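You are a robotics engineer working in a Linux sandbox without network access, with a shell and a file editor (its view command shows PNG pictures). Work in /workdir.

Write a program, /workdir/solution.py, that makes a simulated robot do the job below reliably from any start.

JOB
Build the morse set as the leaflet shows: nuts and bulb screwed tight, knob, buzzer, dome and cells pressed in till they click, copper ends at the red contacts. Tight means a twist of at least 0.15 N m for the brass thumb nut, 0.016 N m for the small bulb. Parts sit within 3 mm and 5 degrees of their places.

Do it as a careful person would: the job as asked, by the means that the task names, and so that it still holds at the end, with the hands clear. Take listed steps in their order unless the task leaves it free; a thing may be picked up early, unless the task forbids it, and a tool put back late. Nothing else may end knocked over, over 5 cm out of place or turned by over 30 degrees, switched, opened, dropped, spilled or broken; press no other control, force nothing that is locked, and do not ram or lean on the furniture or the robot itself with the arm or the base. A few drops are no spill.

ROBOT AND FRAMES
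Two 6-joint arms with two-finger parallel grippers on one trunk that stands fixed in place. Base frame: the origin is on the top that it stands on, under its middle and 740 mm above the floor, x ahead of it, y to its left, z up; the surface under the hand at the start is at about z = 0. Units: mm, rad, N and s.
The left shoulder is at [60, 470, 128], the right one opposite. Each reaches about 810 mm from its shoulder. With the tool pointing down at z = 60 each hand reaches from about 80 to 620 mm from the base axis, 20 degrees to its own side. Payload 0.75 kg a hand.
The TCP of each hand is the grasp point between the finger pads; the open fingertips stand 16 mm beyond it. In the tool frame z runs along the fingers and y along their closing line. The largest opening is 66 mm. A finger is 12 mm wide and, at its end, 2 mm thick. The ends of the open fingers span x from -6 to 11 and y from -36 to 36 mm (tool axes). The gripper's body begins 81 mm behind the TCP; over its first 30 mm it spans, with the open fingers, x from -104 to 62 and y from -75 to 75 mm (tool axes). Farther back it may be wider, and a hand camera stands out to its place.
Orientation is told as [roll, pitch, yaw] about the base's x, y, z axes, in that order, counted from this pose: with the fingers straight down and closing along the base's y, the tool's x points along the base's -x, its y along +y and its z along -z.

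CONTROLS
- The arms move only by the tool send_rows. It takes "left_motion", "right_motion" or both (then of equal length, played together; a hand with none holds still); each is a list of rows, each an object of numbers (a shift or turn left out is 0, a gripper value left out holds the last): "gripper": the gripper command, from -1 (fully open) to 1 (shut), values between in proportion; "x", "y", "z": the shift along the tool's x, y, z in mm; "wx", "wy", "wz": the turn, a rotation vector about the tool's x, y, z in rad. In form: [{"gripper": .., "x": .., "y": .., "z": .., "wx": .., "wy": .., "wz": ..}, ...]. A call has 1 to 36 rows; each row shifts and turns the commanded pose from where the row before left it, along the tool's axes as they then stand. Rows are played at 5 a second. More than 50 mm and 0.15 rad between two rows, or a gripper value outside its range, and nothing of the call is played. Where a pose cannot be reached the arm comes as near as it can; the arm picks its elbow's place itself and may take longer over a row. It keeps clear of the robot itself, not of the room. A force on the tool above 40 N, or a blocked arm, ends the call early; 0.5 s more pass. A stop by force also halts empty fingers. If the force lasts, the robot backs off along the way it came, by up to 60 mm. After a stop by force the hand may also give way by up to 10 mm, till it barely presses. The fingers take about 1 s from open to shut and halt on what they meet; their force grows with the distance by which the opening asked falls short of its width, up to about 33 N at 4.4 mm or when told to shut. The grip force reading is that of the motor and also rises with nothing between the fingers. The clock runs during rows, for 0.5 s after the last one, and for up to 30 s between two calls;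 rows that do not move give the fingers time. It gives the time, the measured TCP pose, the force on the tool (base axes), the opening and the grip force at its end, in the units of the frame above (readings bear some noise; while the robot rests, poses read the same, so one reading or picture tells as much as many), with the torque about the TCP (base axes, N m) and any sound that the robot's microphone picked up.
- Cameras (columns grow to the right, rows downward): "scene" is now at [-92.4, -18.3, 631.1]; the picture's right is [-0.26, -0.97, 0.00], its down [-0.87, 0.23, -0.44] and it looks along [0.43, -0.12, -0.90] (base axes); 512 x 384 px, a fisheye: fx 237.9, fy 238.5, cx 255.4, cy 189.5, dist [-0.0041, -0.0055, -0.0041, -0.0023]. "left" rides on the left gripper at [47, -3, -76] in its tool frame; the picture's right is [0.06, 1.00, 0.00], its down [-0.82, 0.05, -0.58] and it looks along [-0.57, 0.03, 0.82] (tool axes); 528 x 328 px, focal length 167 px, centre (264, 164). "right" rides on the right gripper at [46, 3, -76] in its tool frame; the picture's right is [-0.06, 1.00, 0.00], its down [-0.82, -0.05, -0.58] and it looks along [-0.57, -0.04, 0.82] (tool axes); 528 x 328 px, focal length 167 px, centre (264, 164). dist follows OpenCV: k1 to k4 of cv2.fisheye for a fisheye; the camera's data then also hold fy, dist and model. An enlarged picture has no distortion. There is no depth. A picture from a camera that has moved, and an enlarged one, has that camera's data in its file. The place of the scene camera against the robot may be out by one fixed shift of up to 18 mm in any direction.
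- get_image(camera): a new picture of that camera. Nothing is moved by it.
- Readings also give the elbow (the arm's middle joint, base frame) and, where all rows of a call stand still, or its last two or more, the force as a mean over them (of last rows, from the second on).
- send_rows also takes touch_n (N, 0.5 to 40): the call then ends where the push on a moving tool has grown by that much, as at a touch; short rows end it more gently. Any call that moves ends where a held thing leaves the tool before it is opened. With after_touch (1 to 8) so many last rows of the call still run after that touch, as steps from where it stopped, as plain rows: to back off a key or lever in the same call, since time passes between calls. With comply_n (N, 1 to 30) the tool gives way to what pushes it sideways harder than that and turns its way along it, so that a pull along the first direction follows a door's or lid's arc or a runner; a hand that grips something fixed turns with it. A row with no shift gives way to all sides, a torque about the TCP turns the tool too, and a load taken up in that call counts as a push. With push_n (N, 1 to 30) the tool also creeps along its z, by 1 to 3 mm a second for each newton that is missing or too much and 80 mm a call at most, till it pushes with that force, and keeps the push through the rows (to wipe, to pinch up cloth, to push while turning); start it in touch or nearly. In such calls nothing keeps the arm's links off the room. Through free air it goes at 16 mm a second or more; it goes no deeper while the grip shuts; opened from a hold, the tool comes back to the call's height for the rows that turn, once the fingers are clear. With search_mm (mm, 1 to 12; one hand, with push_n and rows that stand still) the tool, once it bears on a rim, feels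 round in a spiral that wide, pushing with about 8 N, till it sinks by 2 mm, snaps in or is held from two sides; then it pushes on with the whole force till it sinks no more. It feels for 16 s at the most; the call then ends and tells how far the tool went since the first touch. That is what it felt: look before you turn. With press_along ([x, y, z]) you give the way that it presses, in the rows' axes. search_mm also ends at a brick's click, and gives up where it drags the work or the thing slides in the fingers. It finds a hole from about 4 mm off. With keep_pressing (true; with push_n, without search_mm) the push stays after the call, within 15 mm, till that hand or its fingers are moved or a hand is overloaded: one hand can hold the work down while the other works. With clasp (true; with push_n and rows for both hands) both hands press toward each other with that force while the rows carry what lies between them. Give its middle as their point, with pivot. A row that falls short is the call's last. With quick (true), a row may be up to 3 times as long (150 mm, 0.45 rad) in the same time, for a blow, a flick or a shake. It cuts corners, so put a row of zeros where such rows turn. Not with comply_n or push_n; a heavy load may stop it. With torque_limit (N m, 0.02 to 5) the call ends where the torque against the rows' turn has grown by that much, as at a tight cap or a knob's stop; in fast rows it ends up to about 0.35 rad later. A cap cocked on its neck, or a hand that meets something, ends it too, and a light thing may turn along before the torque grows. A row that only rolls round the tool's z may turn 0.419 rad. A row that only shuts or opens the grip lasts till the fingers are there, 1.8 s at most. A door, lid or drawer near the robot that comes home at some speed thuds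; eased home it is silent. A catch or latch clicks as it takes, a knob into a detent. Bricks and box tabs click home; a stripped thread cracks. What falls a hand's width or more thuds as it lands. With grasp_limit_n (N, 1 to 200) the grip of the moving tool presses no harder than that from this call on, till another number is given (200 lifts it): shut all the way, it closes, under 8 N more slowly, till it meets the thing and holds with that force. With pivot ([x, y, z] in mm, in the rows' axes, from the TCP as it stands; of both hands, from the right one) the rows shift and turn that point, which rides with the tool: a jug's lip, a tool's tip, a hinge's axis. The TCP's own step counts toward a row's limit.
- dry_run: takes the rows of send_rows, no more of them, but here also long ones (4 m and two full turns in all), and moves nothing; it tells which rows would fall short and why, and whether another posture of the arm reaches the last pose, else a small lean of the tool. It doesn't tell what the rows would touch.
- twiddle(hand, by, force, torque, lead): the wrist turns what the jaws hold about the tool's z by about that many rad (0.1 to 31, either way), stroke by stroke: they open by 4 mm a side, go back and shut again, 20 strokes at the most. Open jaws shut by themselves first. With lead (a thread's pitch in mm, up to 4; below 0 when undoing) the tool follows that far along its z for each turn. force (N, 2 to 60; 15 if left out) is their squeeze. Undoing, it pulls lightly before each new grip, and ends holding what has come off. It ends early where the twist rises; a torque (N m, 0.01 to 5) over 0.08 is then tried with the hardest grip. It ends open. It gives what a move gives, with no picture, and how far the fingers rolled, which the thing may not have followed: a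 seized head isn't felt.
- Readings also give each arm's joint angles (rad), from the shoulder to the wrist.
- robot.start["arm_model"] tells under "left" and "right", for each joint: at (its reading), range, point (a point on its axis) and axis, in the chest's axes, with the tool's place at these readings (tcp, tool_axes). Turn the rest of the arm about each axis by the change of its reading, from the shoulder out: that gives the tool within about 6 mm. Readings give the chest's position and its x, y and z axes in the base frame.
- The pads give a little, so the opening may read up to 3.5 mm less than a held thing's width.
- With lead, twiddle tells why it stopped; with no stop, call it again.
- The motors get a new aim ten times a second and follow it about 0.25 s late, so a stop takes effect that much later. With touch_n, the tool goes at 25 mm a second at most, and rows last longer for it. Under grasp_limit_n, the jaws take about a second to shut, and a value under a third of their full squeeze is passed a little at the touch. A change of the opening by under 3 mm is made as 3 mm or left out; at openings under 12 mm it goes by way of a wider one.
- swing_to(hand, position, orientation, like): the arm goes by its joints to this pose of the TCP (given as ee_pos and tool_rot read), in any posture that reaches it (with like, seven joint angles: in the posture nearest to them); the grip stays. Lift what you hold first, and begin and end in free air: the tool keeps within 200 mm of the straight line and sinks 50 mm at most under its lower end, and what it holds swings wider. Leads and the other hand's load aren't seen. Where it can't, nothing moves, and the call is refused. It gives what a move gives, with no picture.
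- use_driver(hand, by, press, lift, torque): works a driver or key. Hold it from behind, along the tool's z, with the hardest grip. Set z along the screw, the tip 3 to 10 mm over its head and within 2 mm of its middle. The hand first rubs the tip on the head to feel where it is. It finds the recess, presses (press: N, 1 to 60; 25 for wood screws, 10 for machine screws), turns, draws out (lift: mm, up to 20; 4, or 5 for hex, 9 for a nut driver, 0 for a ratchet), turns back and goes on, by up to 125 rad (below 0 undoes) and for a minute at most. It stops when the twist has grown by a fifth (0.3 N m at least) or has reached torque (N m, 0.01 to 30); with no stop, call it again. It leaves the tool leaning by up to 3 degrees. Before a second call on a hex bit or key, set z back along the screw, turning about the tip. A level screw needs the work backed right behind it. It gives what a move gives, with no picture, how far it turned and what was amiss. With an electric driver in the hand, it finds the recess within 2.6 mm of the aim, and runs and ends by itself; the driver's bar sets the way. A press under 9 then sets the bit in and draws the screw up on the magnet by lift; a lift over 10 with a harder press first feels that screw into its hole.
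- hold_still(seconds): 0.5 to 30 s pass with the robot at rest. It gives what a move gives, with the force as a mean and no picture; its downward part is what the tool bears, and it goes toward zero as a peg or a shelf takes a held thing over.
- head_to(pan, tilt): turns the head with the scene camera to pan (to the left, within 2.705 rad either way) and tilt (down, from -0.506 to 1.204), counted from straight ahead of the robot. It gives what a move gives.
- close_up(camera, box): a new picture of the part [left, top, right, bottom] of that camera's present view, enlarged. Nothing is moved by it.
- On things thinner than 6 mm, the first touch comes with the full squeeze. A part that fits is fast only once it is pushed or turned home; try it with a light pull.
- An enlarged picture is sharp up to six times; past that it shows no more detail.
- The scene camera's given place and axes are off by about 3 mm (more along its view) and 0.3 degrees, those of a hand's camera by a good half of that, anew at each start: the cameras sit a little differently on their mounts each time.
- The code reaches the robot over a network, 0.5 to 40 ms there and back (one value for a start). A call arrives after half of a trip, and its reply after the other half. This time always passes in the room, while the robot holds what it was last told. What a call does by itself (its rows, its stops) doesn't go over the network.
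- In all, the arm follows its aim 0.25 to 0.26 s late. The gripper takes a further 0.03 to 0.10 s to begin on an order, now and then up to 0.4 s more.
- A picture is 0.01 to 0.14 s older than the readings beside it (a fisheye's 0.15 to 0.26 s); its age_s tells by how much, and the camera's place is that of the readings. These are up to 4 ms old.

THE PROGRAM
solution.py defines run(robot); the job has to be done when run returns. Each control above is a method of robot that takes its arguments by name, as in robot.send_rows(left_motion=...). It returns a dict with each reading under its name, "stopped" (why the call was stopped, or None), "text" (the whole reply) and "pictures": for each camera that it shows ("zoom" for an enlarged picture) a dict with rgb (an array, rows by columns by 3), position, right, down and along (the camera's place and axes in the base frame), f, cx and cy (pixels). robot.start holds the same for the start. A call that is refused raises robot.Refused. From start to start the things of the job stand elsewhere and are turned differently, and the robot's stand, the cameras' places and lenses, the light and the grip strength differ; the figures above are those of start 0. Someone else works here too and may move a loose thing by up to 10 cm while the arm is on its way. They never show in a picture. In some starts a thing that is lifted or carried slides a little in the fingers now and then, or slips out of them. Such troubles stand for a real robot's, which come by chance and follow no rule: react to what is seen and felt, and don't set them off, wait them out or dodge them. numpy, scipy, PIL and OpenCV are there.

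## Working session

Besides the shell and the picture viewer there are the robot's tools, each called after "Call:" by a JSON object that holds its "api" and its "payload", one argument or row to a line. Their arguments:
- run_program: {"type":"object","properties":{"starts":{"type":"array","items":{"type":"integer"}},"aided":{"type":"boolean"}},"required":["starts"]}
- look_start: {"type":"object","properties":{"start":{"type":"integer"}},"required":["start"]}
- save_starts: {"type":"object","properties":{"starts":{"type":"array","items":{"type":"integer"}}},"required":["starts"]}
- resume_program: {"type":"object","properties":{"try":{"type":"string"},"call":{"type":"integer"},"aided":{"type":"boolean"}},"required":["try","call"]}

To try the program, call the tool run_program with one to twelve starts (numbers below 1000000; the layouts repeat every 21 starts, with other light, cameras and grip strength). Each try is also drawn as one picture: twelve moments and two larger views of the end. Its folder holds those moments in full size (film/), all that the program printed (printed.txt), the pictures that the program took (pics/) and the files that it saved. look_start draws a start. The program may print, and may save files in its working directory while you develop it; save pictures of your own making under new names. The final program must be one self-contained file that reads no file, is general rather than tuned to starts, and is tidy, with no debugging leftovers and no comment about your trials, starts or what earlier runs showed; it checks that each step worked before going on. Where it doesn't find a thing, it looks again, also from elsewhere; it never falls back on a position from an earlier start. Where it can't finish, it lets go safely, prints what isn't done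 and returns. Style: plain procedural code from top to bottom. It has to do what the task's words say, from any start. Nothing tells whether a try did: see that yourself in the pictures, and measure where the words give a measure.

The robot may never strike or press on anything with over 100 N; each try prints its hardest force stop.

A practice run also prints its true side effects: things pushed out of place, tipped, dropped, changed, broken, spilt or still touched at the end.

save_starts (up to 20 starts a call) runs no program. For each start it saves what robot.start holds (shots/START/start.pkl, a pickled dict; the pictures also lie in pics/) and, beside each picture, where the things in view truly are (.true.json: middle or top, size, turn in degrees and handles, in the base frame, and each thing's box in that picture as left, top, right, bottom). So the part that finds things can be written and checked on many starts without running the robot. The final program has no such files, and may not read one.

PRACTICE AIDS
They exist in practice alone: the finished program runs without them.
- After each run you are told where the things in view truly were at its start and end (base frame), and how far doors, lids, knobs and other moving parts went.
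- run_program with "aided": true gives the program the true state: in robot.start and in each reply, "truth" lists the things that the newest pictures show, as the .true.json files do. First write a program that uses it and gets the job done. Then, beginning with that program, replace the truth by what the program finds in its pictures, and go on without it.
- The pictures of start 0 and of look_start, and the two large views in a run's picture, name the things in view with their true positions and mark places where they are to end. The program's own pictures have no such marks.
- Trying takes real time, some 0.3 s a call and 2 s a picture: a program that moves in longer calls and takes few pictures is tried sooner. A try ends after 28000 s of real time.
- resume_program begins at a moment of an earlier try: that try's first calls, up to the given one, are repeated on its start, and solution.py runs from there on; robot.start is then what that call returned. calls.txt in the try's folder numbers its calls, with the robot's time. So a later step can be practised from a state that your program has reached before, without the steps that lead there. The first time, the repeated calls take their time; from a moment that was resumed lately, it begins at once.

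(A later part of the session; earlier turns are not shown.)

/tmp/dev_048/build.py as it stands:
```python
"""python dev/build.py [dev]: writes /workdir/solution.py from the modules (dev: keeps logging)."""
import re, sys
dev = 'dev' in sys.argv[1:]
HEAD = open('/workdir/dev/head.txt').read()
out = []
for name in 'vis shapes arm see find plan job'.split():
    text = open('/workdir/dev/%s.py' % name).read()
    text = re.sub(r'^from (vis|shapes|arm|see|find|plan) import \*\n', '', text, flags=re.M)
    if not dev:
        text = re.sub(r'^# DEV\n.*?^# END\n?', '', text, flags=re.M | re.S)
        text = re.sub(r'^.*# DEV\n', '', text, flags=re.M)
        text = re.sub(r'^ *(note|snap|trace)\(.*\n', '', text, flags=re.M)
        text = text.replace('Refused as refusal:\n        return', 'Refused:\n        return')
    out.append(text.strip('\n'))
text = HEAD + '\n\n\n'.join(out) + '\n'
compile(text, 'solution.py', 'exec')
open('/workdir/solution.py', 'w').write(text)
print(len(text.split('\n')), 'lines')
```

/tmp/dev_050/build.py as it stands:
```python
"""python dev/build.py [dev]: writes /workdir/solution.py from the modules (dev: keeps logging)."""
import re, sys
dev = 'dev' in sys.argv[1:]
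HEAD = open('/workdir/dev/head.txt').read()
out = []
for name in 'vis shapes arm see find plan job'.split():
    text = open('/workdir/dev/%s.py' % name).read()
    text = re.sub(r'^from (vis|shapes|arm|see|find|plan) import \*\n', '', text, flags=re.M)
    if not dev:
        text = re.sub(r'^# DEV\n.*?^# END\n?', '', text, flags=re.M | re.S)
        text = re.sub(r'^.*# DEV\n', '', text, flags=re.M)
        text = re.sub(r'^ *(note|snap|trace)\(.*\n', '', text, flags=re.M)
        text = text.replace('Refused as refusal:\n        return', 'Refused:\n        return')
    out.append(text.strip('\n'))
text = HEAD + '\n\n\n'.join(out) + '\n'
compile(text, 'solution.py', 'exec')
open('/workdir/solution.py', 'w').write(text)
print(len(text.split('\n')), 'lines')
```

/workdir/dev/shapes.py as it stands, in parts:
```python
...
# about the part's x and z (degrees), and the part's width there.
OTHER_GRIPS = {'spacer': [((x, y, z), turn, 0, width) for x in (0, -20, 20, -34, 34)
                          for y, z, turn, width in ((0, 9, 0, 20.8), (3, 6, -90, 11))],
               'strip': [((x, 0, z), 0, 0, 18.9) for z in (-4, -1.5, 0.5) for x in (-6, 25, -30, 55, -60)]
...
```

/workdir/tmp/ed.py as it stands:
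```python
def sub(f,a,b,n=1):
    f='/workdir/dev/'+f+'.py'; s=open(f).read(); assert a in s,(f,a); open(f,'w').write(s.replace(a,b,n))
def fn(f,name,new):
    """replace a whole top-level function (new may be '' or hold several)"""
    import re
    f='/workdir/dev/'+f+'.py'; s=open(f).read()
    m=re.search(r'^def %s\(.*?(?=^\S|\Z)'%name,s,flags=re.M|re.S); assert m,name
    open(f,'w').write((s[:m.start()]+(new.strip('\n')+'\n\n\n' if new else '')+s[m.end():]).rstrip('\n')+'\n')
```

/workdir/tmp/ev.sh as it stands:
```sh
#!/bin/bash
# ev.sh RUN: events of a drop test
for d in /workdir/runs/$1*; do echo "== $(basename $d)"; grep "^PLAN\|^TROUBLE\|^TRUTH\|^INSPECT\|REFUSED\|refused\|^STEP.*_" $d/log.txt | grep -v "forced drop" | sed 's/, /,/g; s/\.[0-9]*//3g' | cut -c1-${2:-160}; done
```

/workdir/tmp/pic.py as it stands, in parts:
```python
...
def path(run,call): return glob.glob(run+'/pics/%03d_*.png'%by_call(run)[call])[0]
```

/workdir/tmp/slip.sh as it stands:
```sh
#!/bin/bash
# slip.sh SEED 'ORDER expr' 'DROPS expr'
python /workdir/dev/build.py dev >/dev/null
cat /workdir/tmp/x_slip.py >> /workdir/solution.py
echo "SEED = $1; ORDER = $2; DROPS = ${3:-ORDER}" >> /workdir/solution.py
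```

Call:
{"api": "run_program", "payload": {
  "starts": [3,14,5,9],
  "aided": true
}}

```text
start 3: the program ran to its end; ended at 391 s after 202 calls; force stops 0; side effects: none; picture: runs/054_start3/film.png
truly, at the start (base frame, mm): morse board middle [158.0, -11.0, 20.0], turned -85.0 degrees; spacer block middle [236.0, 201.0, 10.0], turned 1.0 degrees; brass strip middle [167.0, 275.0, 21.0], turned 1.0 degrees; brass thumb nut middle [156.0, 199.0, 11.0], turned 91.0 degrees; brass thumb nut middle [110.0, 198.0, 11.0], turned 91.0 degrees; round cell middle [227.0, -265.0, 17.0], turned -95.0 degrees; round cell middle [220.0, -335.0, 17.0], turned 85.0 degrees; key knob middle [65.0, 197.0, 15.0], turned 91.0 degrees; buzzer middle [152.0, -253.0, 14.0], turned 85.0 degrees; lamp dome middle [145.0, -333.0, 23.0], turned 85.0 degrees; morse set leaflet middle [448.0, -119.0, 133.0], turned -80.0 degrees; buzzer parts tray middle [174.0, -295.0, 7.0], turned -95.0 degrees; key parts tray middle [167.0, 235.0, 10.0], turned -89.0 degrees; tape measure middle [650.0, -530.0, 33.0], turned -70.0 degrees
truly, at the end (base frame, mm): morse board middle [158.0, -16.0, 20.0], turned -86.0 degrees; spacer block middle [216.0, 137.0, 6.0], turned 2.0 degrees; brass strip middle [167.0, 273.0, 21.0], turned 1.0 degrees; brass thumb nut middle [157.0, 197.0, 11.0], turned 91.0 degrees; brass thumb nut middle [111.0, 196.0, 11.0], turned 91.0 degrees; round cell middle [227.0, -265.0, 17.0], turned -95.0 degrees; round cell middle [220.0, -335.0, 17.0], turned 85.0 degrees; key knob middle [66.0, 195.0, 15.0], turned 91.0 degrees; buzzer middle [152.0, -253.0, 14.0], turned 85.0 degrees; small bulb middle [104.0, -289.0, 19.0], turned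 85.0 degrees; lamp dome middle [145.0, -333.0, 23.0], turned 85.0 degrees; orange t-shirt middle [289.0, 547.0, 31.0], its own corners (two of the hem, then the upper outer ends) [[321.0, 558.0, 9.0], [295.0, 565.0, 1.0], [231.0, 633.0, 1.0], [316.0, 447.0, 2.0]], the middle of its top edge [245.0, 530.0, 2.0], 21% lying open; buzzer parts tray middle [174.0, -295.0, 7.0], turned -95.0 degrees; key parts tray middle [168.0, 233.0, 10.0], turned -89.0 degrees; tape measure middle [650.0, -530.0, 33.0], turned -70.0 degrees; morse set leaflet middle [448.0, -119.0, 133.0], turned -80.0 degrees
FAILED spacer
Not done: spacer, strip, nut 1, nut 2, knob, buzzer, bulb, dome, cell 1, cell 2

start 14: the program ran to its end; ended at 500 s after 271 calls; force stops 0; side effects: none; picture: runs/054_start14/film.png
truly, at the start (base frame, mm): morse board middle [178.0, -43.0, 20.0], turned -85.0 degrees; spacer block middle [233.0, 190.0, 10.0], turned 0.0 degrees; brass strip middle [165.0, 265.0, 21.0], turned 0.0 degrees; brass thumb nut middle [153.0, 189.0, 11.0], turned 90.0 degrees; brass thumb nut middle [107.0, 189.0, 11.0], turned 90.0 degrees; round cell middle [219.0, -267.0, 17.0], turned -90.0 degrees; round cell middle [219.0, -337.0, 17.0], turned 90.0 degrees; key knob middle [62.0, 189.0, 15.0], turned 90.0 degrees; buzzer middle [144.0, -262.0, 14.0], turned 90.0 degrees; lamp dome middle [144.0, -342.0, 23.0], turned 90.0 degrees; orange t-shirt middle [289.0, 547.0, 31.0], its own corners (two of the hem, then the upper outer ends) [[321.0, 558.0, 9.0], [295.0, 565.0, 1.0], [231.0, 633.0, 1.0], [316.0, 447.0, 2.0]], the middle of its top edge [245.0, 530.0, 2.0], 21% lying open; buzzer parts tray middle [169.0, -302.0, 7.0], turned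 -90.0 degrees; magnifying glass middle [630.0, 560.0, 9.0], turned -65.0 degrees; morse set leaflet middle [440.0, -83.0, 133.0], turned -93.0 degrees; key parts tray middle [165.0, 225.0, 10.0], turned -90.0 degrees
truly, at the end (base frame, mm): morse board middle [178.0, -43.0, 20.0], turned -85.0 degrees; spacer block middle [117.0, 19.0, 24.0], turned 95.0 degrees; brass strip middle [123.0, -43.0, 34.0], turned -85.0 degrees; brass thumb nut middle [153.0, 189.0, 11.0], turned 90.0 degrees; brass thumb nut middle [107.0, 189.0, 11.0], turned 90.0 degrees; round cell middle [219.0, -267.0, 17.0], turned -90.0 degrees; round cell middle [219.0, -337.0, 17.0], turned 90.0 degrees; key knob middle [62.0, 189.0, 15.0], turned 90.0 degrees; buzzer middle [144.0, -262.0, 14.0], turned 90.0 degrees; small bulb middle [99.0, -302.0, 19.0], turned 90.0 degrees; lamp dome middle [144.0, -342.0, 23.0], turned 90.0 degrees; orange t-shirt middle [289.0, 547.0, 31.0], its own corners (two of the hem, then the upper outer ends) [[321.0, 558.0, 9.0], [295.0, 565.0, 1.0], [231.0, 633.0, 1.0], [316.0, 447.0, 2.0]], the middle of its top edge [245.0, 530.0, 2.0], 21% lying open; buzzer parts tray middle [169.0, -302.0, 7.0], turned -90.0 degrees; key parts tray middle [165.0, 225.0, 10.0], turned -90.0 degrees; tape measure middle [650.0, -530.0, 33.0], turned -70.0 degrees; magnifying glass middle [630.0, 560.0, 9.0], turned -65.0 degrees
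Not done: nut 1, nut 2, knob, buzzer, bulb, dome, cell 1, cell 2

start 5: the program ran to its end; ended at 489 s after 260 calls; force stops 0; side effects: none; picture: runs/054_start5/film.png
truly, at the start (base frame, mm): morse board middle [179.0, -48.0, 20.0], turned -84.0 degrees; spacer block middle [237.0, 202.0, 10.0], turned 3.0 degrees; brass strip middle [165.0, 273.0, 21.0], turned 3.0 degrees; brass thumb nut middle [157.0, 197.0, 11.0], turned 93.0 degrees; brass thumb nut middle [111.0, 194.0, 11.0], turned 93.0 degrees; round cell middle [224.0, -258.0, 17.0], turned -93.0 degrees; round cell middle [220.0, -328.0, 17.0], turned 87.0 degrees; key knob middle [66.0, 192.0, 15.0], turned 93.0 degrees; buzzer middle [149.0, -249.0, 14.0], turned 87.0 degrees; lamp dome middle [145.0, -329.0, 23.0], turned 87.0 degrees; orange t-shirt middle [289.0, 547.0, 31.0], its own corners (two of the hem, then the upper outer ends) [[321.0, 558.0, 9.0], [295.0, 565.0, 1.0], [231.0, 633.0, 1.0], [316.0, 447.0, 2.0]], the middle of its top edge [245.0, 530.0, 2.0], 21% lying open; magnifying glass middle [630.0, 560.0, 9.0], turned -65.0 degrees; morse set leaflet middle [422.0, -126.0, 133.0], turned -87.0 degrees; buzzer parts tray middle [172.0, -290.0, 7.0], turned -93.0 degrees; key parts tray middle [167.0, 233.0, 10.0], turned -87.0 degrees
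truly, at the end (base frame, mm): morse board middle [179.0, -48.0, 20.0], turned -84.0 degrees; spacer block middle [117.0, 13.0, 24.0], turned 96.0 degrees; brass strip middle [124.0, -50.0, 34.0], turned -84.0 degrees; brass thumb nut middle [157.0, 197.0, 11.0], turned 93.0 degrees; brass thumb nut middle [111.0, 194.0, 11.0], turned 93.0 degrees; round cell middle [224.0, -258.0, 17.0], turned -93.0 degrees; round cell middle [220.0, -328.0, 17.0], turned 87.0 degrees; key knob middle [66.0, 192.0, 15.0], turned 93.0 degrees; buzzer middle [149.0, -249.0, 14.0], turned 87.0 degrees; small bulb middle [102.0, -287.0, 19.0], turned 87.0 degrees; lamp dome middle [145.0, -329.0, 23.0], turned 87.0 degrees; orange t-shirt middle [289.0, 547.0, 31.0], its own corners (two of the hem, then the upper outer ends) [[321.0, 558.0, 9.0], [295.0, 565.0, 1.0], [231.0, 633.0, 1.0], [316.0, 447.0, 2.0]], the middle of its top edge [245.0, 530.0, 2.0], 21% lying open; buzzer parts tray middle [172.0, -290.0, 7.0], turned -93.0 degrees; key parts tray middle [167.0, 233.0, 10.0], turned -87.0 degrees; morse set leaflet middle [422.0, -126.0, 133.0], turned -87.0 degrees; tape measure middle [650.0, -530.0, 33.0], turned -70.0 degrees
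Not done: nut 1, nut 2, knob, buzzer, bulb, dome, cell 1, cell 2

start 9: the program ran to its end; ended at 460 s after 285 calls; force stops 0; side effects: none; picture: runs/054_start9/film.png
truly, at the start (base frame, mm): morse board middle [150.0, -55.0, 20.0], turned -89.0 degrees; spacer block middle [233.0, 190.0, 10.0], turned 0.0 degrees; brass strip middle [165.0, 265.0, 21.0], turned 0.0 degrees; brass thumb nut middle [153.0, 189.0, 11.0], turned 90.0 degrees; brass thumb nut middle [107.0, 189.0, 11.0], turned 90.0 degrees; round cell middle [216.0, -253.0, 17.0], turned -85.0 degrees; round cell middle [222.0, -322.0, 17.0], turned 95.0 degrees; key knob middle [62.0, 189.0, 15.0], turned 90.0 degrees; buzzer middle [141.0, -254.0, 14.0], turned 95.0 degrees; lamp dome middle [148.0, -334.0, 23.0], turned 95.0 degrees; orange t-shirt middle [289.0, 547.0, 31.0], its own corners (two of the hem, then the upper outer ends) [[321.0, 558.0, 9.0], [295.0, 565.0, 1.0], [231.0, 633.0, 1.0], [316.0, 447.0, 2.0]], the middle of its top edge [245.0, 530.0, 2.0], 21% lying open; buzzer parts tray middle [169.0, -292.0, 7.0], turned -85.0 degrees; magnifying glass middle [630.0, 560.0, 9.0], turned -65.0 degrees; morse set leaflet middle [418.0, -120.0, 133.0], turned -89.0 degrees; key parts tray middle [165.0, 225.0, 10.0], turned -90.0 degrees; tape measure middle [650.0, -530.0, 33.0], turned -70.0 degrees
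truly, at the end (base frame, mm): morse board middle [150.0, -55.0, 20.0], turned -89.0 degrees; spacer block middle [93.0, 12.0, 24.0], turned 91.0 degrees; brass strip middle [95.0, -50.0, 34.0], turned -89.0 degrees; brass thumb nut middle [153.0, 189.0, 11.0], turned 90.0 degrees; brass thumb nut middle [107.0, 189.0, 11.0], turned 90.0 degrees; round cell middle [216.0, -253.0, 17.0], turned -85.0 degrees; round cell middle [222.0, -322.0, 17.0], turned 95.0 degrees; key knob middle [62.0, 189.0, 15.0], turned 90.0 degrees; buzzer middle [141.0, -254.0, 14.0], turned 95.0 degrees; small bulb middle [100.0, -298.0, 19.0], turned 95.0 degrees; lamp dome middle [148.0, -334.0, 23.0], turned 95.0 degrees; orange t-shirt middle [289.0, 547.0, 31.0], its own corners (two of the hem, then the upper outer ends) [[321.0, 558.0, 9.0], [295.0, 565.0, 1.0], [231.0, 633.0, 1.0], [316.0, 447.0, 2.0]], the middle of its top edge [245.0, 530.0, 2.0], 21% lying open; buzzer parts tray middle [169.0, -292.0, 7.0], turned -85.0 degrees; key parts tray middle [165.0, 225.0, 10.0], turned -90.0 degrees; morse set leaflet middle [418.0, -120.0, 133.0], turned -89.0 degrees; tape measure middle [650.0, -530.0, 33.0], turned -70.0 degrees
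Not done: nut 1, nut 2, knob, buzzer, bulb, dome, cell 1, cell 2
```

```bash
cd /workdir && cat > tmp/ev2.sh <<'EOF'
#!/bin/bash
/workdir/tmp/ev.sh $1 130 | grep -v "^STEP" | sed 's/ yaw \[[^]]*\]//; s/direct True/D/; s/ tilt \[0,0\]//; s/stopped in row.*left the tool.*/SLIP/' | grep -v "^PLAN.* D 18"
EOF
chmod +x tmp/ev2.sh; tmp/ev2.sh 054
```

```text
== 054_start14
TRUTH spacer [219.0,160.0,10] yaw 1 tilt 0
INSPECT spacer 0.907 [222.47,157,10] [0,-0,-0]
PLAN spacer left relay 0 False 2 grip [0,0,9] 20
INSPECT spacer 0.921 [166.22,-56,23] [-54,0,0]
TRUTH strip [176.0,345.0,5] yaw 5 tilt 0
INSPECT strip 0.72 [182.09,345,5] [4,-0,0]
PLAN strip left relay 0 False 6 grip [90,0,5] 4
INSPECT strip 0.728 [163.83,266,21] [-0,-0,0]
== 054_start3
PLAN spacer left D 6 grip [0,0,6] 20
TRUTH spacer [216.0,137.0,6] yaw 2 tilt 0
INSPECT spacer 0.972 [214.96,135,5] [0,-0,-0]
PLAN spacer left relay 0 False 2 grip [0,0,9] 20
TROUBLE spacer the fingers do not get down around the spacer call 91
TRUTH spacer [216.0,137.0,6] yaw 2 tilt 0
INSPECT spacer 0.989 [214.94,135,5] [0,0,-0]
PLAN spacer left relay 0 False 2 grip [0,0,9] 20
TROUBLE spacer the fingers do not get down around the spacer call 123
TRUTH spacer [216.0,137.0,6] yaw 2 tilt 0
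INSPECT spacer 0.97 [214.93,135,5] [0,0,-0]
PLAN spacer left relay 0 False 2 grip [-20,0,9] 20
TROUBLE spacer the fingers do not get down around the spacer call 156
TRUTH spacer [216.0,137.0,6] yaw 2 tilt 0
INSPECT spacer 0.935 [215.08,135,5] [0,0,-0]
PLAN spacer left relay 0 False 2 grip [20,0,9] 20
TROUBLE spacer the fingers do not get down around the spacer call 189
== 054_start5
TRUTH spacer [281.0,211.0,10] yaw 93 tilt 0
INSPECT spacer 0.988 [282.11,214,9] [92,0,-0]
PLAN spacer left relay 0 False 2 grip [0,0,9] 20
INSPECT spacer 0.905 [165.2,-58,23] [-54,0,0]
TRUTH strip [338.0,243.0,11] yaw 73 tilt 9
INSPECT strip 0.793 [338.4,244,9] [73,0,0]
PLAN strip left relay 0 False 6 grip [-6,0,0] 18
INSPECT strip 0.792 [164.08,277,20] [3,-0,0]
== 054_start9
PLAN spacer left relay 0 True 6 grip [0,0,6] 20
TRUTH spacer [149.0,124.0,6] yaw 4 tilt 0
INSPECT spacer 0.904 [147.07,128,5] [4,0,0]
PLAN spacer left relay 0 False 2 grip [-20,0,9] 20
INSPECT spacer 0.961 [137.0,-60,23] [-59,0,0]
PLAN spacer left D 2 grip [0,0,6] 20
TRUTH strip [172.0,294.0,9] yaw 0 tilt 0
INSPECT strip 0.876 [168.44,298,9] [-0,-0,0]
PLAN strip left relay 0 False 6 grip [90,0,5] 4
INSPECT strip 0.558 [169.48,269,21] [-0,0,-0]
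PLAN strip left D 6 grip [-6,0,-4] 18
```

```bash
cd /workdir; python - <<'EOF'
import sys; sys.path.insert(0,'tmp')
from ed import *
sub('shapes', """[((x, y, z), turn, 0, width) for x in (0, -20, 20, -34, 34)
                          for y, z, turn, width in ((0, 9, 0, 20.8), (3, 6, -90, 11))],""",
"""[((x, y, z), turn, 0, width) for x in (0, -20, 20, -34, 34)
                          for y, z, turn, width in ((0, 9, 0, 20.8), (3, 6, -90, 11))] + [((0, 0, 12.5), 0, 0, 20.8)],""")
EOF
tmp/slip.sh 21 "list(SEATS)"
```

```text
(no output)
```

Call:
{"api": "run_program", "payload": {
  "starts": [0,4,8,13,16,17],
  "aided": true
}}

```text
start 0: the program ran to its end; ended at 2206 s after 1255 calls; force stops 0; side effects: none; picture: runs/055_start0/film.png
truly, at the start (base frame, mm): morse board middle [176.0, -44.0, 20.0], turned -88.0 degrees; spacer block middle [233.0, 190.0, 10.0], turned 0.0 degrees; brass strip middle [165.0, 265.0, 21.0], turned 0.0 degrees; brass thumb nut middle [153.0, 189.0, 11.0], turned 90.0 degrees; brass thumb nut middle [107.0, 189.0, 11.0], turned 90.0 degrees; round cell middle [225.0, -250.0, 17.0], turned -90.0 degrees; round cell middle [225.0, -320.0, 17.0], turned 90.0 degrees; key knob middle [62.0, 189.0, 15.0], turned 90.0 degrees; buzzer middle [150.0, -245.0, 14.0], turned 90.0 degrees; lamp dome middle [150.0, -325.0, 23.0], turned 90.0 degrees; morse set leaflet middle [437.0, 33.0, 133.0], turned -85.0 degrees; key parts tray middle [165.0, 225.0, 10.0], turned -90.0 degrees; buzzer parts tray middle [175.0, -285.0, 7.0], turned -90.0 degrees; tape measure middle [650.0, -530.0, 33.0], turned -70.0 degrees; offcut bin middle [620.0, -680.0, 63.0], turned -90.0 degrees
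truly, at the end (base frame, mm): morse board middle [174.0, -40.0, 20.0], turned -91.0 degrees; spacer block middle [121.0, 29.0, 24.0], turned 89.0 degrees; brass strip middle [119.0, -33.0, 35.0], turned -93.0 degrees; brass thumb nut middle [122.0, 56.0, 39.0], turned 124.0 degrees; brass thumb nut middle [120.0, 1.0, 39.0], turned 73.0 degrees; round cell middle [212.0, 51.0, 34.0], turned -91.0 degrees; round cell middle [210.0, -7.0, 34.0], turned -91.0 degrees; key knob middle [115.0, -123.0, 42.0], turned -24.0 degrees; buzzer middle [214.0, -69.0, 28.0], turned 12.0 degrees; lamp dome middle [212.0, -133.0, 41.0], turned 89.0 degrees; orange t-shirt middle [289.0, 547.0, 31.0], its own corners (two of the hem, then the upper outer ends) [[321.0, 558.0, 9.0], [295.0, 565.0, 1.0], [231.0, 633.0, 1.0], [316.0, 447.0, 2.0]], the middle of its top edge [245.0, 530.0, 2.0], 21% lying open; buzzer parts tray middle [175.0, -285.0, 7.0], turned -90.0 degrees; key parts tray middle [165.0, 225.0, 10.0], turned -90.0 degrees; tape measure middle [650.0, -530.0, 33.0], turned -70.0 degrees; magnifying glass middle [630.0, 560.0, 9.0], turned -65.0 degrees; offcut bin middle [620.0, -680.0, 63.0], turned -90.0 degrees
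FAILED bulb
Not done: bulb

start 4: the program ran to its end; ended at 3030 s after 1840 calls; force stops 0; side effects: none; picture: runs/055_start4/film.png
truly, at the start (base frame, mm): morse board middle [177.0, -18.0, 20.0], turned -94.0 degrees; spacer block middle [245.0, 194.0, 10.0], turned 1.0 degrees; brass strip middle [175.0, 268.0, 21.0], turned 1.0 degrees; brass thumb nut middle [165.0, 191.0, 11.0], turned 91.0 degrees; brass thumb nut middle [119.0, 191.0, 11.0], turned 91.0 degrees; round cell middle [220.0, -255.0, 17.0], turned -88.0 degrees; round cell middle [222.0, -325.0, 17.0], turned 92.0 degrees; key knob middle [74.0, 190.0, 15.0], turned 91.0 degrees; buzzer middle [145.0, -252.0, 14.0], turned 92.0 degrees; lamp dome middle [147.0, -332.0, 23.0], turned 92.0 degrees; morse set leaflet middle [457.0, -56.0, 133.0], turned -93.0 degrees; key parts tray middle [176.0, 228.0, 10.0], turned -89.0 degrees; buzzer parts tray middle [171.0, -292.0, 7.0], turned -88.0 degrees; tape measure middle [650.0, -530.0, 33.0], turned -70.0 degrees; offcut bin middle [620.0, -680.0, 63.0], turned -90.0 degrees
truly, at the end (base frame, mm): morse board middle [171.0, -23.0, 20.0], turned -92.0 degrees; spacer block middle [118.0, 46.0, 24.0], turned -92.0 degrees; brass strip middle [117.0, -16.0, 35.0], turned -92.0 degrees; brass thumb nut middle [120.0, 74.0, 39.0], turned -145.0 degrees; brass thumb nut middle [117.0, 19.0, 39.0], turned -48.0 degrees; round cell middle [210.0, 68.0, 34.0], turned -92.0 degrees; round cell middle [207.0, 10.0, 34.0], turned 87.0 degrees; key knob middle [113.0, -106.0, 42.0], turned -49.0 degrees; buzzer middle [210.0, -52.0, 28.0], turned 23.0 degrees; lamp dome middle [208.0, -116.0, 41.0], turned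 30.0 degrees; orange t-shirt middle [289.0, 547.0, 31.0], its own corners (two of the hem, then the upper outer ends) [[321.0, 558.0, 9.0], [295.0, 565.0, 1.0], [231.0, 633.0, 1.0], [316.0, 447.0, 2.0]], the middle of its top edge [245.0, 530.0, 2.0], 21% lying open; buzzer parts tray middle [171.0, -293.0, 7.0], turned -89.0 degrees; key parts tray middle [176.0, 228.0, 10.0], turned -89.0 degrees; magnifying glass middle [630.0, 560.0, 9.0], turned -65.0 degrees; tape measure middle [650.0, -530.0, 33.0], turned -70.0 degrees; offcut bin middle [620.0, -680.0, 63.0], turned -90.0 degrees
FAILED nut 2
Not done: nut 2

start 8: the program ran to its end; ended at 354 s after 194 calls; force stops 0; side effects: none; picture: runs/055_start8/film.png
truly, at the start (base frame, mm): morse board middle [154.0, -42.0, 20.0], turned -87.0 degrees; spacer block middle [233.0, 190.0, 10.0], turned 0.0 degrees; brass strip middle [165.0, 265.0, 21.0], turned 0.0 degrees; brass thumb nut middle [153.0, 189.0, 11.0], turned 90.0 degrees; brass thumb nut middle [107.0, 189.0, 11.0], turned 90.0 degrees; round cell middle [222.0, -242.0, 17.0], turned -90.0 degrees; round cell middle [222.0, -312.0, 17.0], turned 90.0 degrees; key knob middle [62.0, 189.0, 15.0], turned 90.0 degrees; buzzer middle [147.0, -237.0, 14.0], turned 90.0 degrees; lamp dome middle [147.0, -317.0, 23.0], turned 90.0 degrees; morse set leaflet middle [437.0, -130.0, 133.0], turned -95.0 degrees; orange t-shirt middle [289.0, 547.0, 31.0], its own corners (two of the hem, then the upper outer ends) [[321.0, 558.0, 9.0], [295.0, 565.0, 1.0], [231.0, 633.0, 1.0], [316.0, 447.0, 2.0]], the middle of its top edge [245.0, 530.0, 2.0], 21% lying open; buzzer parts tray middle [172.0, -277.0, 7.0], turned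 -90.0 degrees; magnifying glass middle [630.0, 560.0, 9.0], turned -65.0 degrees; key parts tray middle [165.0, 225.0, 10.0], turned -90.0 degrees
truly, at the end (base frame, mm): morse board middle [154.0, -42.0, 20.0], turned -87.0 degrees; spacer block middle [195.0, 125.0, 6.0], turned 3.0 degrees; brass strip middle [166.0, 263.0, 21.0], turned 0.0 degrees; brass thumb nut middle [154.0, 187.0, 11.0], turned 90.0 degrees; brass thumb nut middle [108.0, 187.0, 11.0], turned 90.0 degrees; round cell middle [222.0, -242.0, 17.0], turned -90.0 degrees; round cell middle [222.0, -312.0, 17.0], turned 90.0 degrees; key knob middle [63.0, 187.0, 15.0], turned 90.0 degrees; buzzer middle [147.0, -237.0, 14.0], turned 90.0 degrees; small bulb middle [102.0, -276.0, 19.0], turned 90.0 degrees; lamp dome middle [147.0, -317.0, 23.0], turned 90.0 degrees; orange t-shirt middle [289.0, 547.0, 31.0], its own corners (two of the hem, then the upper outer ends) [[321.0, 558.0, 9.0], [295.0, 565.0, 1.0], [231.0, 633.0, 1.0], [316.0, 447.0, 2.0]], the middle of its top edge [245.0, 530.0, 2.0], 21% lying open; buzzer parts tray middle [172.0, -277.0, 7.0], turned -90.0 degrees; key parts tray middle [166.0, 223.0, 10.0], turned -90.0 degrees; morse set leaflet middle [437.0, -130.0, 133.0], turned -95.0 degrees; magnifying glass middle [630.0, 560.0, 9.0], turned -65.0 degrees
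FAILED spacer
Not done: spacer, strip, nut 1, nut 2, knob, buzzer, bulb, dome, cell 1, cell 2

start 13: the program ran to its end; ended at 1975 s after 1202 calls; force stops 0; side effects: none; picture: runs/055_start13/film.png
truly, at the start (base frame, mm): morse board middle [150.0, -32.0, 20.0], turned -90.0 degrees; spacer block middle [233.0, 190.0, 10.0], turned 0.0 degrees; brass strip middle [165.0, 265.0, 21.0], turned 0.0 degrees; brass thumb nut middle [153.0, 189.0, 11.0], turned 90.0 degrees; brass thumb nut middle [107.0, 189.0, 11.0], turned 90.0 degrees; round cell middle [225.0, -258.0, 17.0], turned -95.0 degrees; round cell middle [219.0, -328.0, 17.0], turned 85.0 degrees; key knob middle [62.0, 189.0, 15.0], turned 90.0 degrees; buzzer middle [151.0, -247.0, 14.0], turned 85.0 degrees; small bulb middle [102.0, -283.0, 19.0], turned 85.0 degrees; lamp dome middle [144.0, -326.0, 23.0], turned 85.0 degrees; orange t-shirt middle [289.0, 547.0, 31.0], its own corners (two of the hem, then the upper outer ends) [[321.0, 558.0, 9.0], [295.0, 565.0, 1.0], [231.0, 633.0, 1.0], [316.0, 447.0, 2.0]], the middle of its top edge [245.0, 530.0, 2.0], 21% lying open; magnifying glass middle [630.0, 560.0, 9.0], turned -65.0 degrees; buzzer parts tray middle [172.0, -289.0, 7.0], turned -95.0 degrees; key parts tray middle [165.0, 225.0, 10.0], turned -90.0 degrees; felt disc middle [518.0, -337.0, 680.0], turned 90.0 degrees
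truly, at the end (base frame, mm): morse board middle [150.0, -27.0, 20.0], turned -96.0 degrees; spacer block middle [102.0, 46.0, 24.0], turned -95.0 degrees; brass strip middle [96.0, -16.0, 35.0], turned -96.0 degrees; brass thumb nut middle [104.0, 73.0, 39.0], turned 127.0 degrees; brass thumb nut middle [99.0, 19.0, 39.0], turned 132.0 degrees; round cell middle [193.0, 62.0, 34.0], turned -95.0 degrees; round cell middle [188.0, 3.0, 35.0], turned -95.0 degrees; key knob middle [87.0, -106.0, 42.0], turned -90.0 degrees; buzzer middle [187.0, -58.0, 28.0], turned 167.0 degrees; lamp dome middle [180.0, -122.0, 41.0], turned -85.0 degrees; orange t-shirt middle [289.0, 547.0, 31.0], its own corners (two of the hem, then the upper outer ends) [[321.0, 558.0, 9.0], [295.0, 565.0, 1.0], [231.0, 633.0, 1.0], [316.0, 447.0, 2.0]], the middle of its top edge [245.0, 530.0, 2.0], 21% lying open; buzzer parts tray middle [172.0, -289.0, 7.0], turned -95.0 degrees; key parts tray middle [165.0, 225.0, 10.0], turned -90.0 degrees; tape measure middle [650.0, -530.0, 33.0], turned -70.0 degrees; magnifying glass middle [630.0, 560.0, 9.0], turned -65.0 degrees; offcut bin middle [620.0, -680.0, 63.0], turned -90.0 degrees
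The morse set is built.

start 16: the program ran to its end; ended at 522 s after 284 calls; force stops 0; side effects: none; picture: runs/055_start16/film.png
truly, at the start (base frame, mm): morse board middle [178.0, -37.0, 20.0], turned -95.0 degrees; spacer block middle [235.0, 195.0, 10.0], turned 2.0 degrees; brass strip middle [164.0, 267.0, 21.0], turned 2.0 degrees; brass thumb nut middle [155.0, 191.0, 11.0], turned 92.0 degrees; brass thumb nut middle [110.0, 189.0, 11.0], turned 92.0 degrees; round cell middle [225.0, -250.0, 17.0], turned -90.0 degrees; round cell middle [225.0, -320.0, 17.0], turned 90.0 degrees; key knob middle [65.0, 187.0, 15.0], turned 92.0 degrees; buzzer middle [150.0, -245.0, 14.0], turned 90.0 degrees; lamp dome middle [150.0, -325.0, 23.0], turned 90.0 degrees; morse set leaflet middle [409.0, -127.0, 133.0], turned -88.0 degrees; key parts tray middle [166.0, 227.0, 10.0], turned -88.0 degrees; buzzer parts tray middle [175.0, -285.0, 7.0], turned -90.0 degrees; tape measure middle [650.0, -530.0, 33.0], turned -70.0 degrees; offcut bin middle [620.0, -680.0, 63.0], turned -90.0 degrees
truly, at the end (base frame, mm): morse board middle [178.0, -39.0, 20.0], turned -94.0 degrees; spacer block middle [128.0, 32.0, 24.0], turned 87.0 degrees; brass strip middle [148.0, 95.0, 22.0], turned -58.0 degrees; brass thumb nut middle [155.0, 191.0, 11.0], turned 92.0 degrees; brass thumb nut middle [110.0, 189.0, 11.0], turned 92.0 degrees; round cell middle [225.0, -250.0, 17.0], turned -90.0 degrees; round cell middle [225.0, -320.0, 17.0], turned 90.0 degrees; key knob middle [65.0, 187.0, 15.0], turned 92.0 degrees; buzzer middle [150.0, -245.0, 14.0], turned 90.0 degrees; small bulb middle [105.0, -285.0, 19.0], turned 90.0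 degrees; lamp dome middle [150.0, -325.0, 23.0], turned 90.0 degrees; orange t-shirt middle [289.0, 547.0, 31.0], its own corners (two of the hem, then the upper outer ends) [[321.0, 558.0, 9.0], [295.0, 565.0, 1.0], [231.0, 633.0, 1.0], [316.0, 447.0, 2.0]], the middle of its top edge [245.0, 530.0, 2.0], 21% lying open; buzzer parts tray middle [175.0, -285.0, 7.0], turned -90.0 degrees; key parts tray middle [166.0, 227.0, 10.0], turned -88.0 degrees; morse set leaflet middle [409.0, -127.0, 133.0], turned -88.0 degrees; tape measure middle [650.0, -530.0, 33.0], turned -70.0 degrees
FAILED strip
Not done: strip, nut 1, nut 2, knob, buzzer, bulb, dome, cell 1, cell 2

start 17: the program ran to its end; ended at 2442 s after 1453 calls; force stops 0; side effects: none; picture: runs/055_start17/film.png
truly, at the start (base frame, mm): morse board middle [161.0, -51.0, 20.0], turned -86.0 degrees; spacer block middle [233.0, 190.0, 10.0], turned 0.0 degrees; brass strip middle [165.0, 265.0, 21.0], turned 0.0 degrees; brass thumb nut middle [153.0, 189.0, 11.0], turned 90.0 degrees; brass thumb nut middle [107.0, 189.0, 11.0], turned 90.0 degrees; round cell middle [225.0, -250.0, 17.0], turned -90.0 degrees; round cell middle [225.0, -320.0, 17.0], turned 90.0 degrees; key knob middle [62.0, 189.0, 15.0], turned 90.0 degrees; buzzer middle [150.0, -245.0, 14.0], turned 90.0 degrees; lamp dome middle [150.0, -325.0, 23.0], turned 90.0 degrees; orange t-shirt middle [289.0, 547.0, 31.0], its own corners (two of the hem, then the upper outer ends) [[321.0, 558.0, 9.0], [295.0, 565.0, 1.0], [231.0, 633.0, 1.0], [316.0, 447.0, 2.0]], the middle of its top edge [245.0, 530.0, 2.0], 21% lying open; magnifying glass middle [630.0, 560.0, 9.0], turned -65.0 degrees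; buzzer parts tray middle [175.0, -285.0, 7.0], turned -90.0 degrees; key parts tray middle [165.0, 225.0, 10.0], turned -90.0 degrees; tape measure middle [650.0, -530.0, 33.0], turned -70.0 degrees; felt disc middle [518.0, -337.0, 680.0], turned 90.0 degrees
truly, at the end (base frame, mm): morse board middle [168.0, -41.0, 20.0], turned -92.0 degrees; spacer block middle [115.0, 29.0, 24.0], turned 89.0 degrees; brass strip middle [113.0, -34.0, 35.0], turned -92.0 degrees; brass thumb nut middle [114.0, 1.0, 39.0], turned 142.0 degrees; brass thumb nut middle [115.0, 56.0, 39.0], turned -42.0 degrees; round cell middle [205.0, 50.0, 34.0], turned -92.0 degrees; round cell middle [231.0, -219.0, 29.0], turned 129.0 degrees; key knob middle [110.0, -124.0, 42.0], turned -105.0 degrees; buzzer middle [207.0, -70.0, 28.0], turned 40.0 degrees; lamp dome middle [205.0, -134.0, 41.0], turned -2.0 degrees; orange t-shirt middle [289.0, 547.0, 31.0], its own corners (two of the hem, then the upper outer ends) [[321.0, 558.0, 9.0], [295.0, 565.0, 1.0], [231.0, 633.0, 1.0], [316.0, 447.0, 2.0]], the middle of its top edge [245.0, 530.0, 2.0], 21% lying open; buzzer parts tray middle [175.0, -284.0, 7.0], turned -90.0 degrees; key parts tray middle [165.0, 225.0, 10.0], turned -90.0 degrees; tape measure middle [650.0, -530.0, 33.0], turned -70.0 degrees; magnifying glass middle [630.0, 560.0, 9.0], turned -65.0 degrees; offcut bin middle [620.0, -680.0, 63.0], turned -90.0 degrees
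FAILED cell 2
Not done: cell 2
```

```bash
cd /workdir && for d in runs/055*; do echo "== $d"; grep "^TRUTH\|^TROUBLE\|^PLAN.*relay [1-9]" $d/log.txt | grep -v "forced drop" | awk '/^TRUTH/{if($2!=last){printf "%s t%s; ", $2, $NF}; last=$2} /^TROUBLE/{sub(/stopped in row.*left the tool.*/,"SLIP"); printf "\n  %s\n", $0} /^PLAN/{printf "(tilted relay) "}'; echo; done | grep -v '^$'
```

```text
== runs/055_start0
spacer t0; strip t0; nut t47; (tilted relay) knob t0; buzzer t0; bulb t90; (tilted relay) 
  TROUBLE bulb the bulb is not in the fingers call 859
(tilted relay) 
  TROUBLE bulb the bulb is not in the fingers call 889
(tilted relay) 
  TROUBLE bulb SLIP
  TROUBLE bulb the bulb is not in the fingers call 999
dome t0; 
  TROUBLE cell 1 SLIP
cell t14; 
  TROUBLE cell 2 SLIP
== runs/055_start13
spacer t0; strip t0; nut t0; knob t0; buzzer t90; (tilted relay) dome t90; (tilted relay) cell t6; 
== runs/055_start16
  TROUBLE spacer the spacer is not where it was call 36
spacer t0; strip t31; 
  TROUBLE strip the strip is not in the fingers call 177
  TROUBLE strip the strip is not in the fingers call 207
  TROUBLE strip the fingers do not get down around the strip call 239
  TROUBLE strip the fingers do not get down around the strip call 271
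== runs/055_start17
spacer t32; strip t0; 
  TROUBLE strip no hand can take the strip where it lies call 197
  TROUBLE nut 1 no nut is in sight call 268
nut t0; 
  TROUBLE nut 1 the nut is not where it was call 295
  TROUBLE nut 2 the fingers do not get down around the nut call 491
  TROUBLE nut 2 the nut is not where it was call 567
knob t0; buzzer t0; bulb t0; dome t11; cell t2; 
  TROUBLE cell 2 no cell is in sight call 1267
  TROUBLE cell 2 no hand can take the cell where it lies call 1316
  TROUBLE cell 2 no cell is in sight call 1381
  TROUBLE cell 2 no cell is in sight call 1446
== runs/055_start4
spacer t0; strip t12; nut t90; (tilted relay) 
  TROUBLE nut 1 the fingers do not get down around the nut call 439
(tilted relay) 
  TROUBLE nut 2 the nut does not get tight call 842
  TROUBLE nut 2 the nut does not get tight call 1014
  TROUBLE nut 2 the nut does not get tight call 1184
  TROUBLE nut 2 the nut does not get tight call 1362
knob t0; buzzer t0; bulb t0; dome t0; cell t61; 
== runs/055_start8
spacer t180; 
  TROUBLE spacer the fingers do not get down around the spacer call 83
  TROUBLE spacer the fingers do not get down around the spacer call 115
  TROUBLE spacer the fingers do not get down around the spacer call 148
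  TROUBLE spacer the fingers do not get down around the spacer call 181
```

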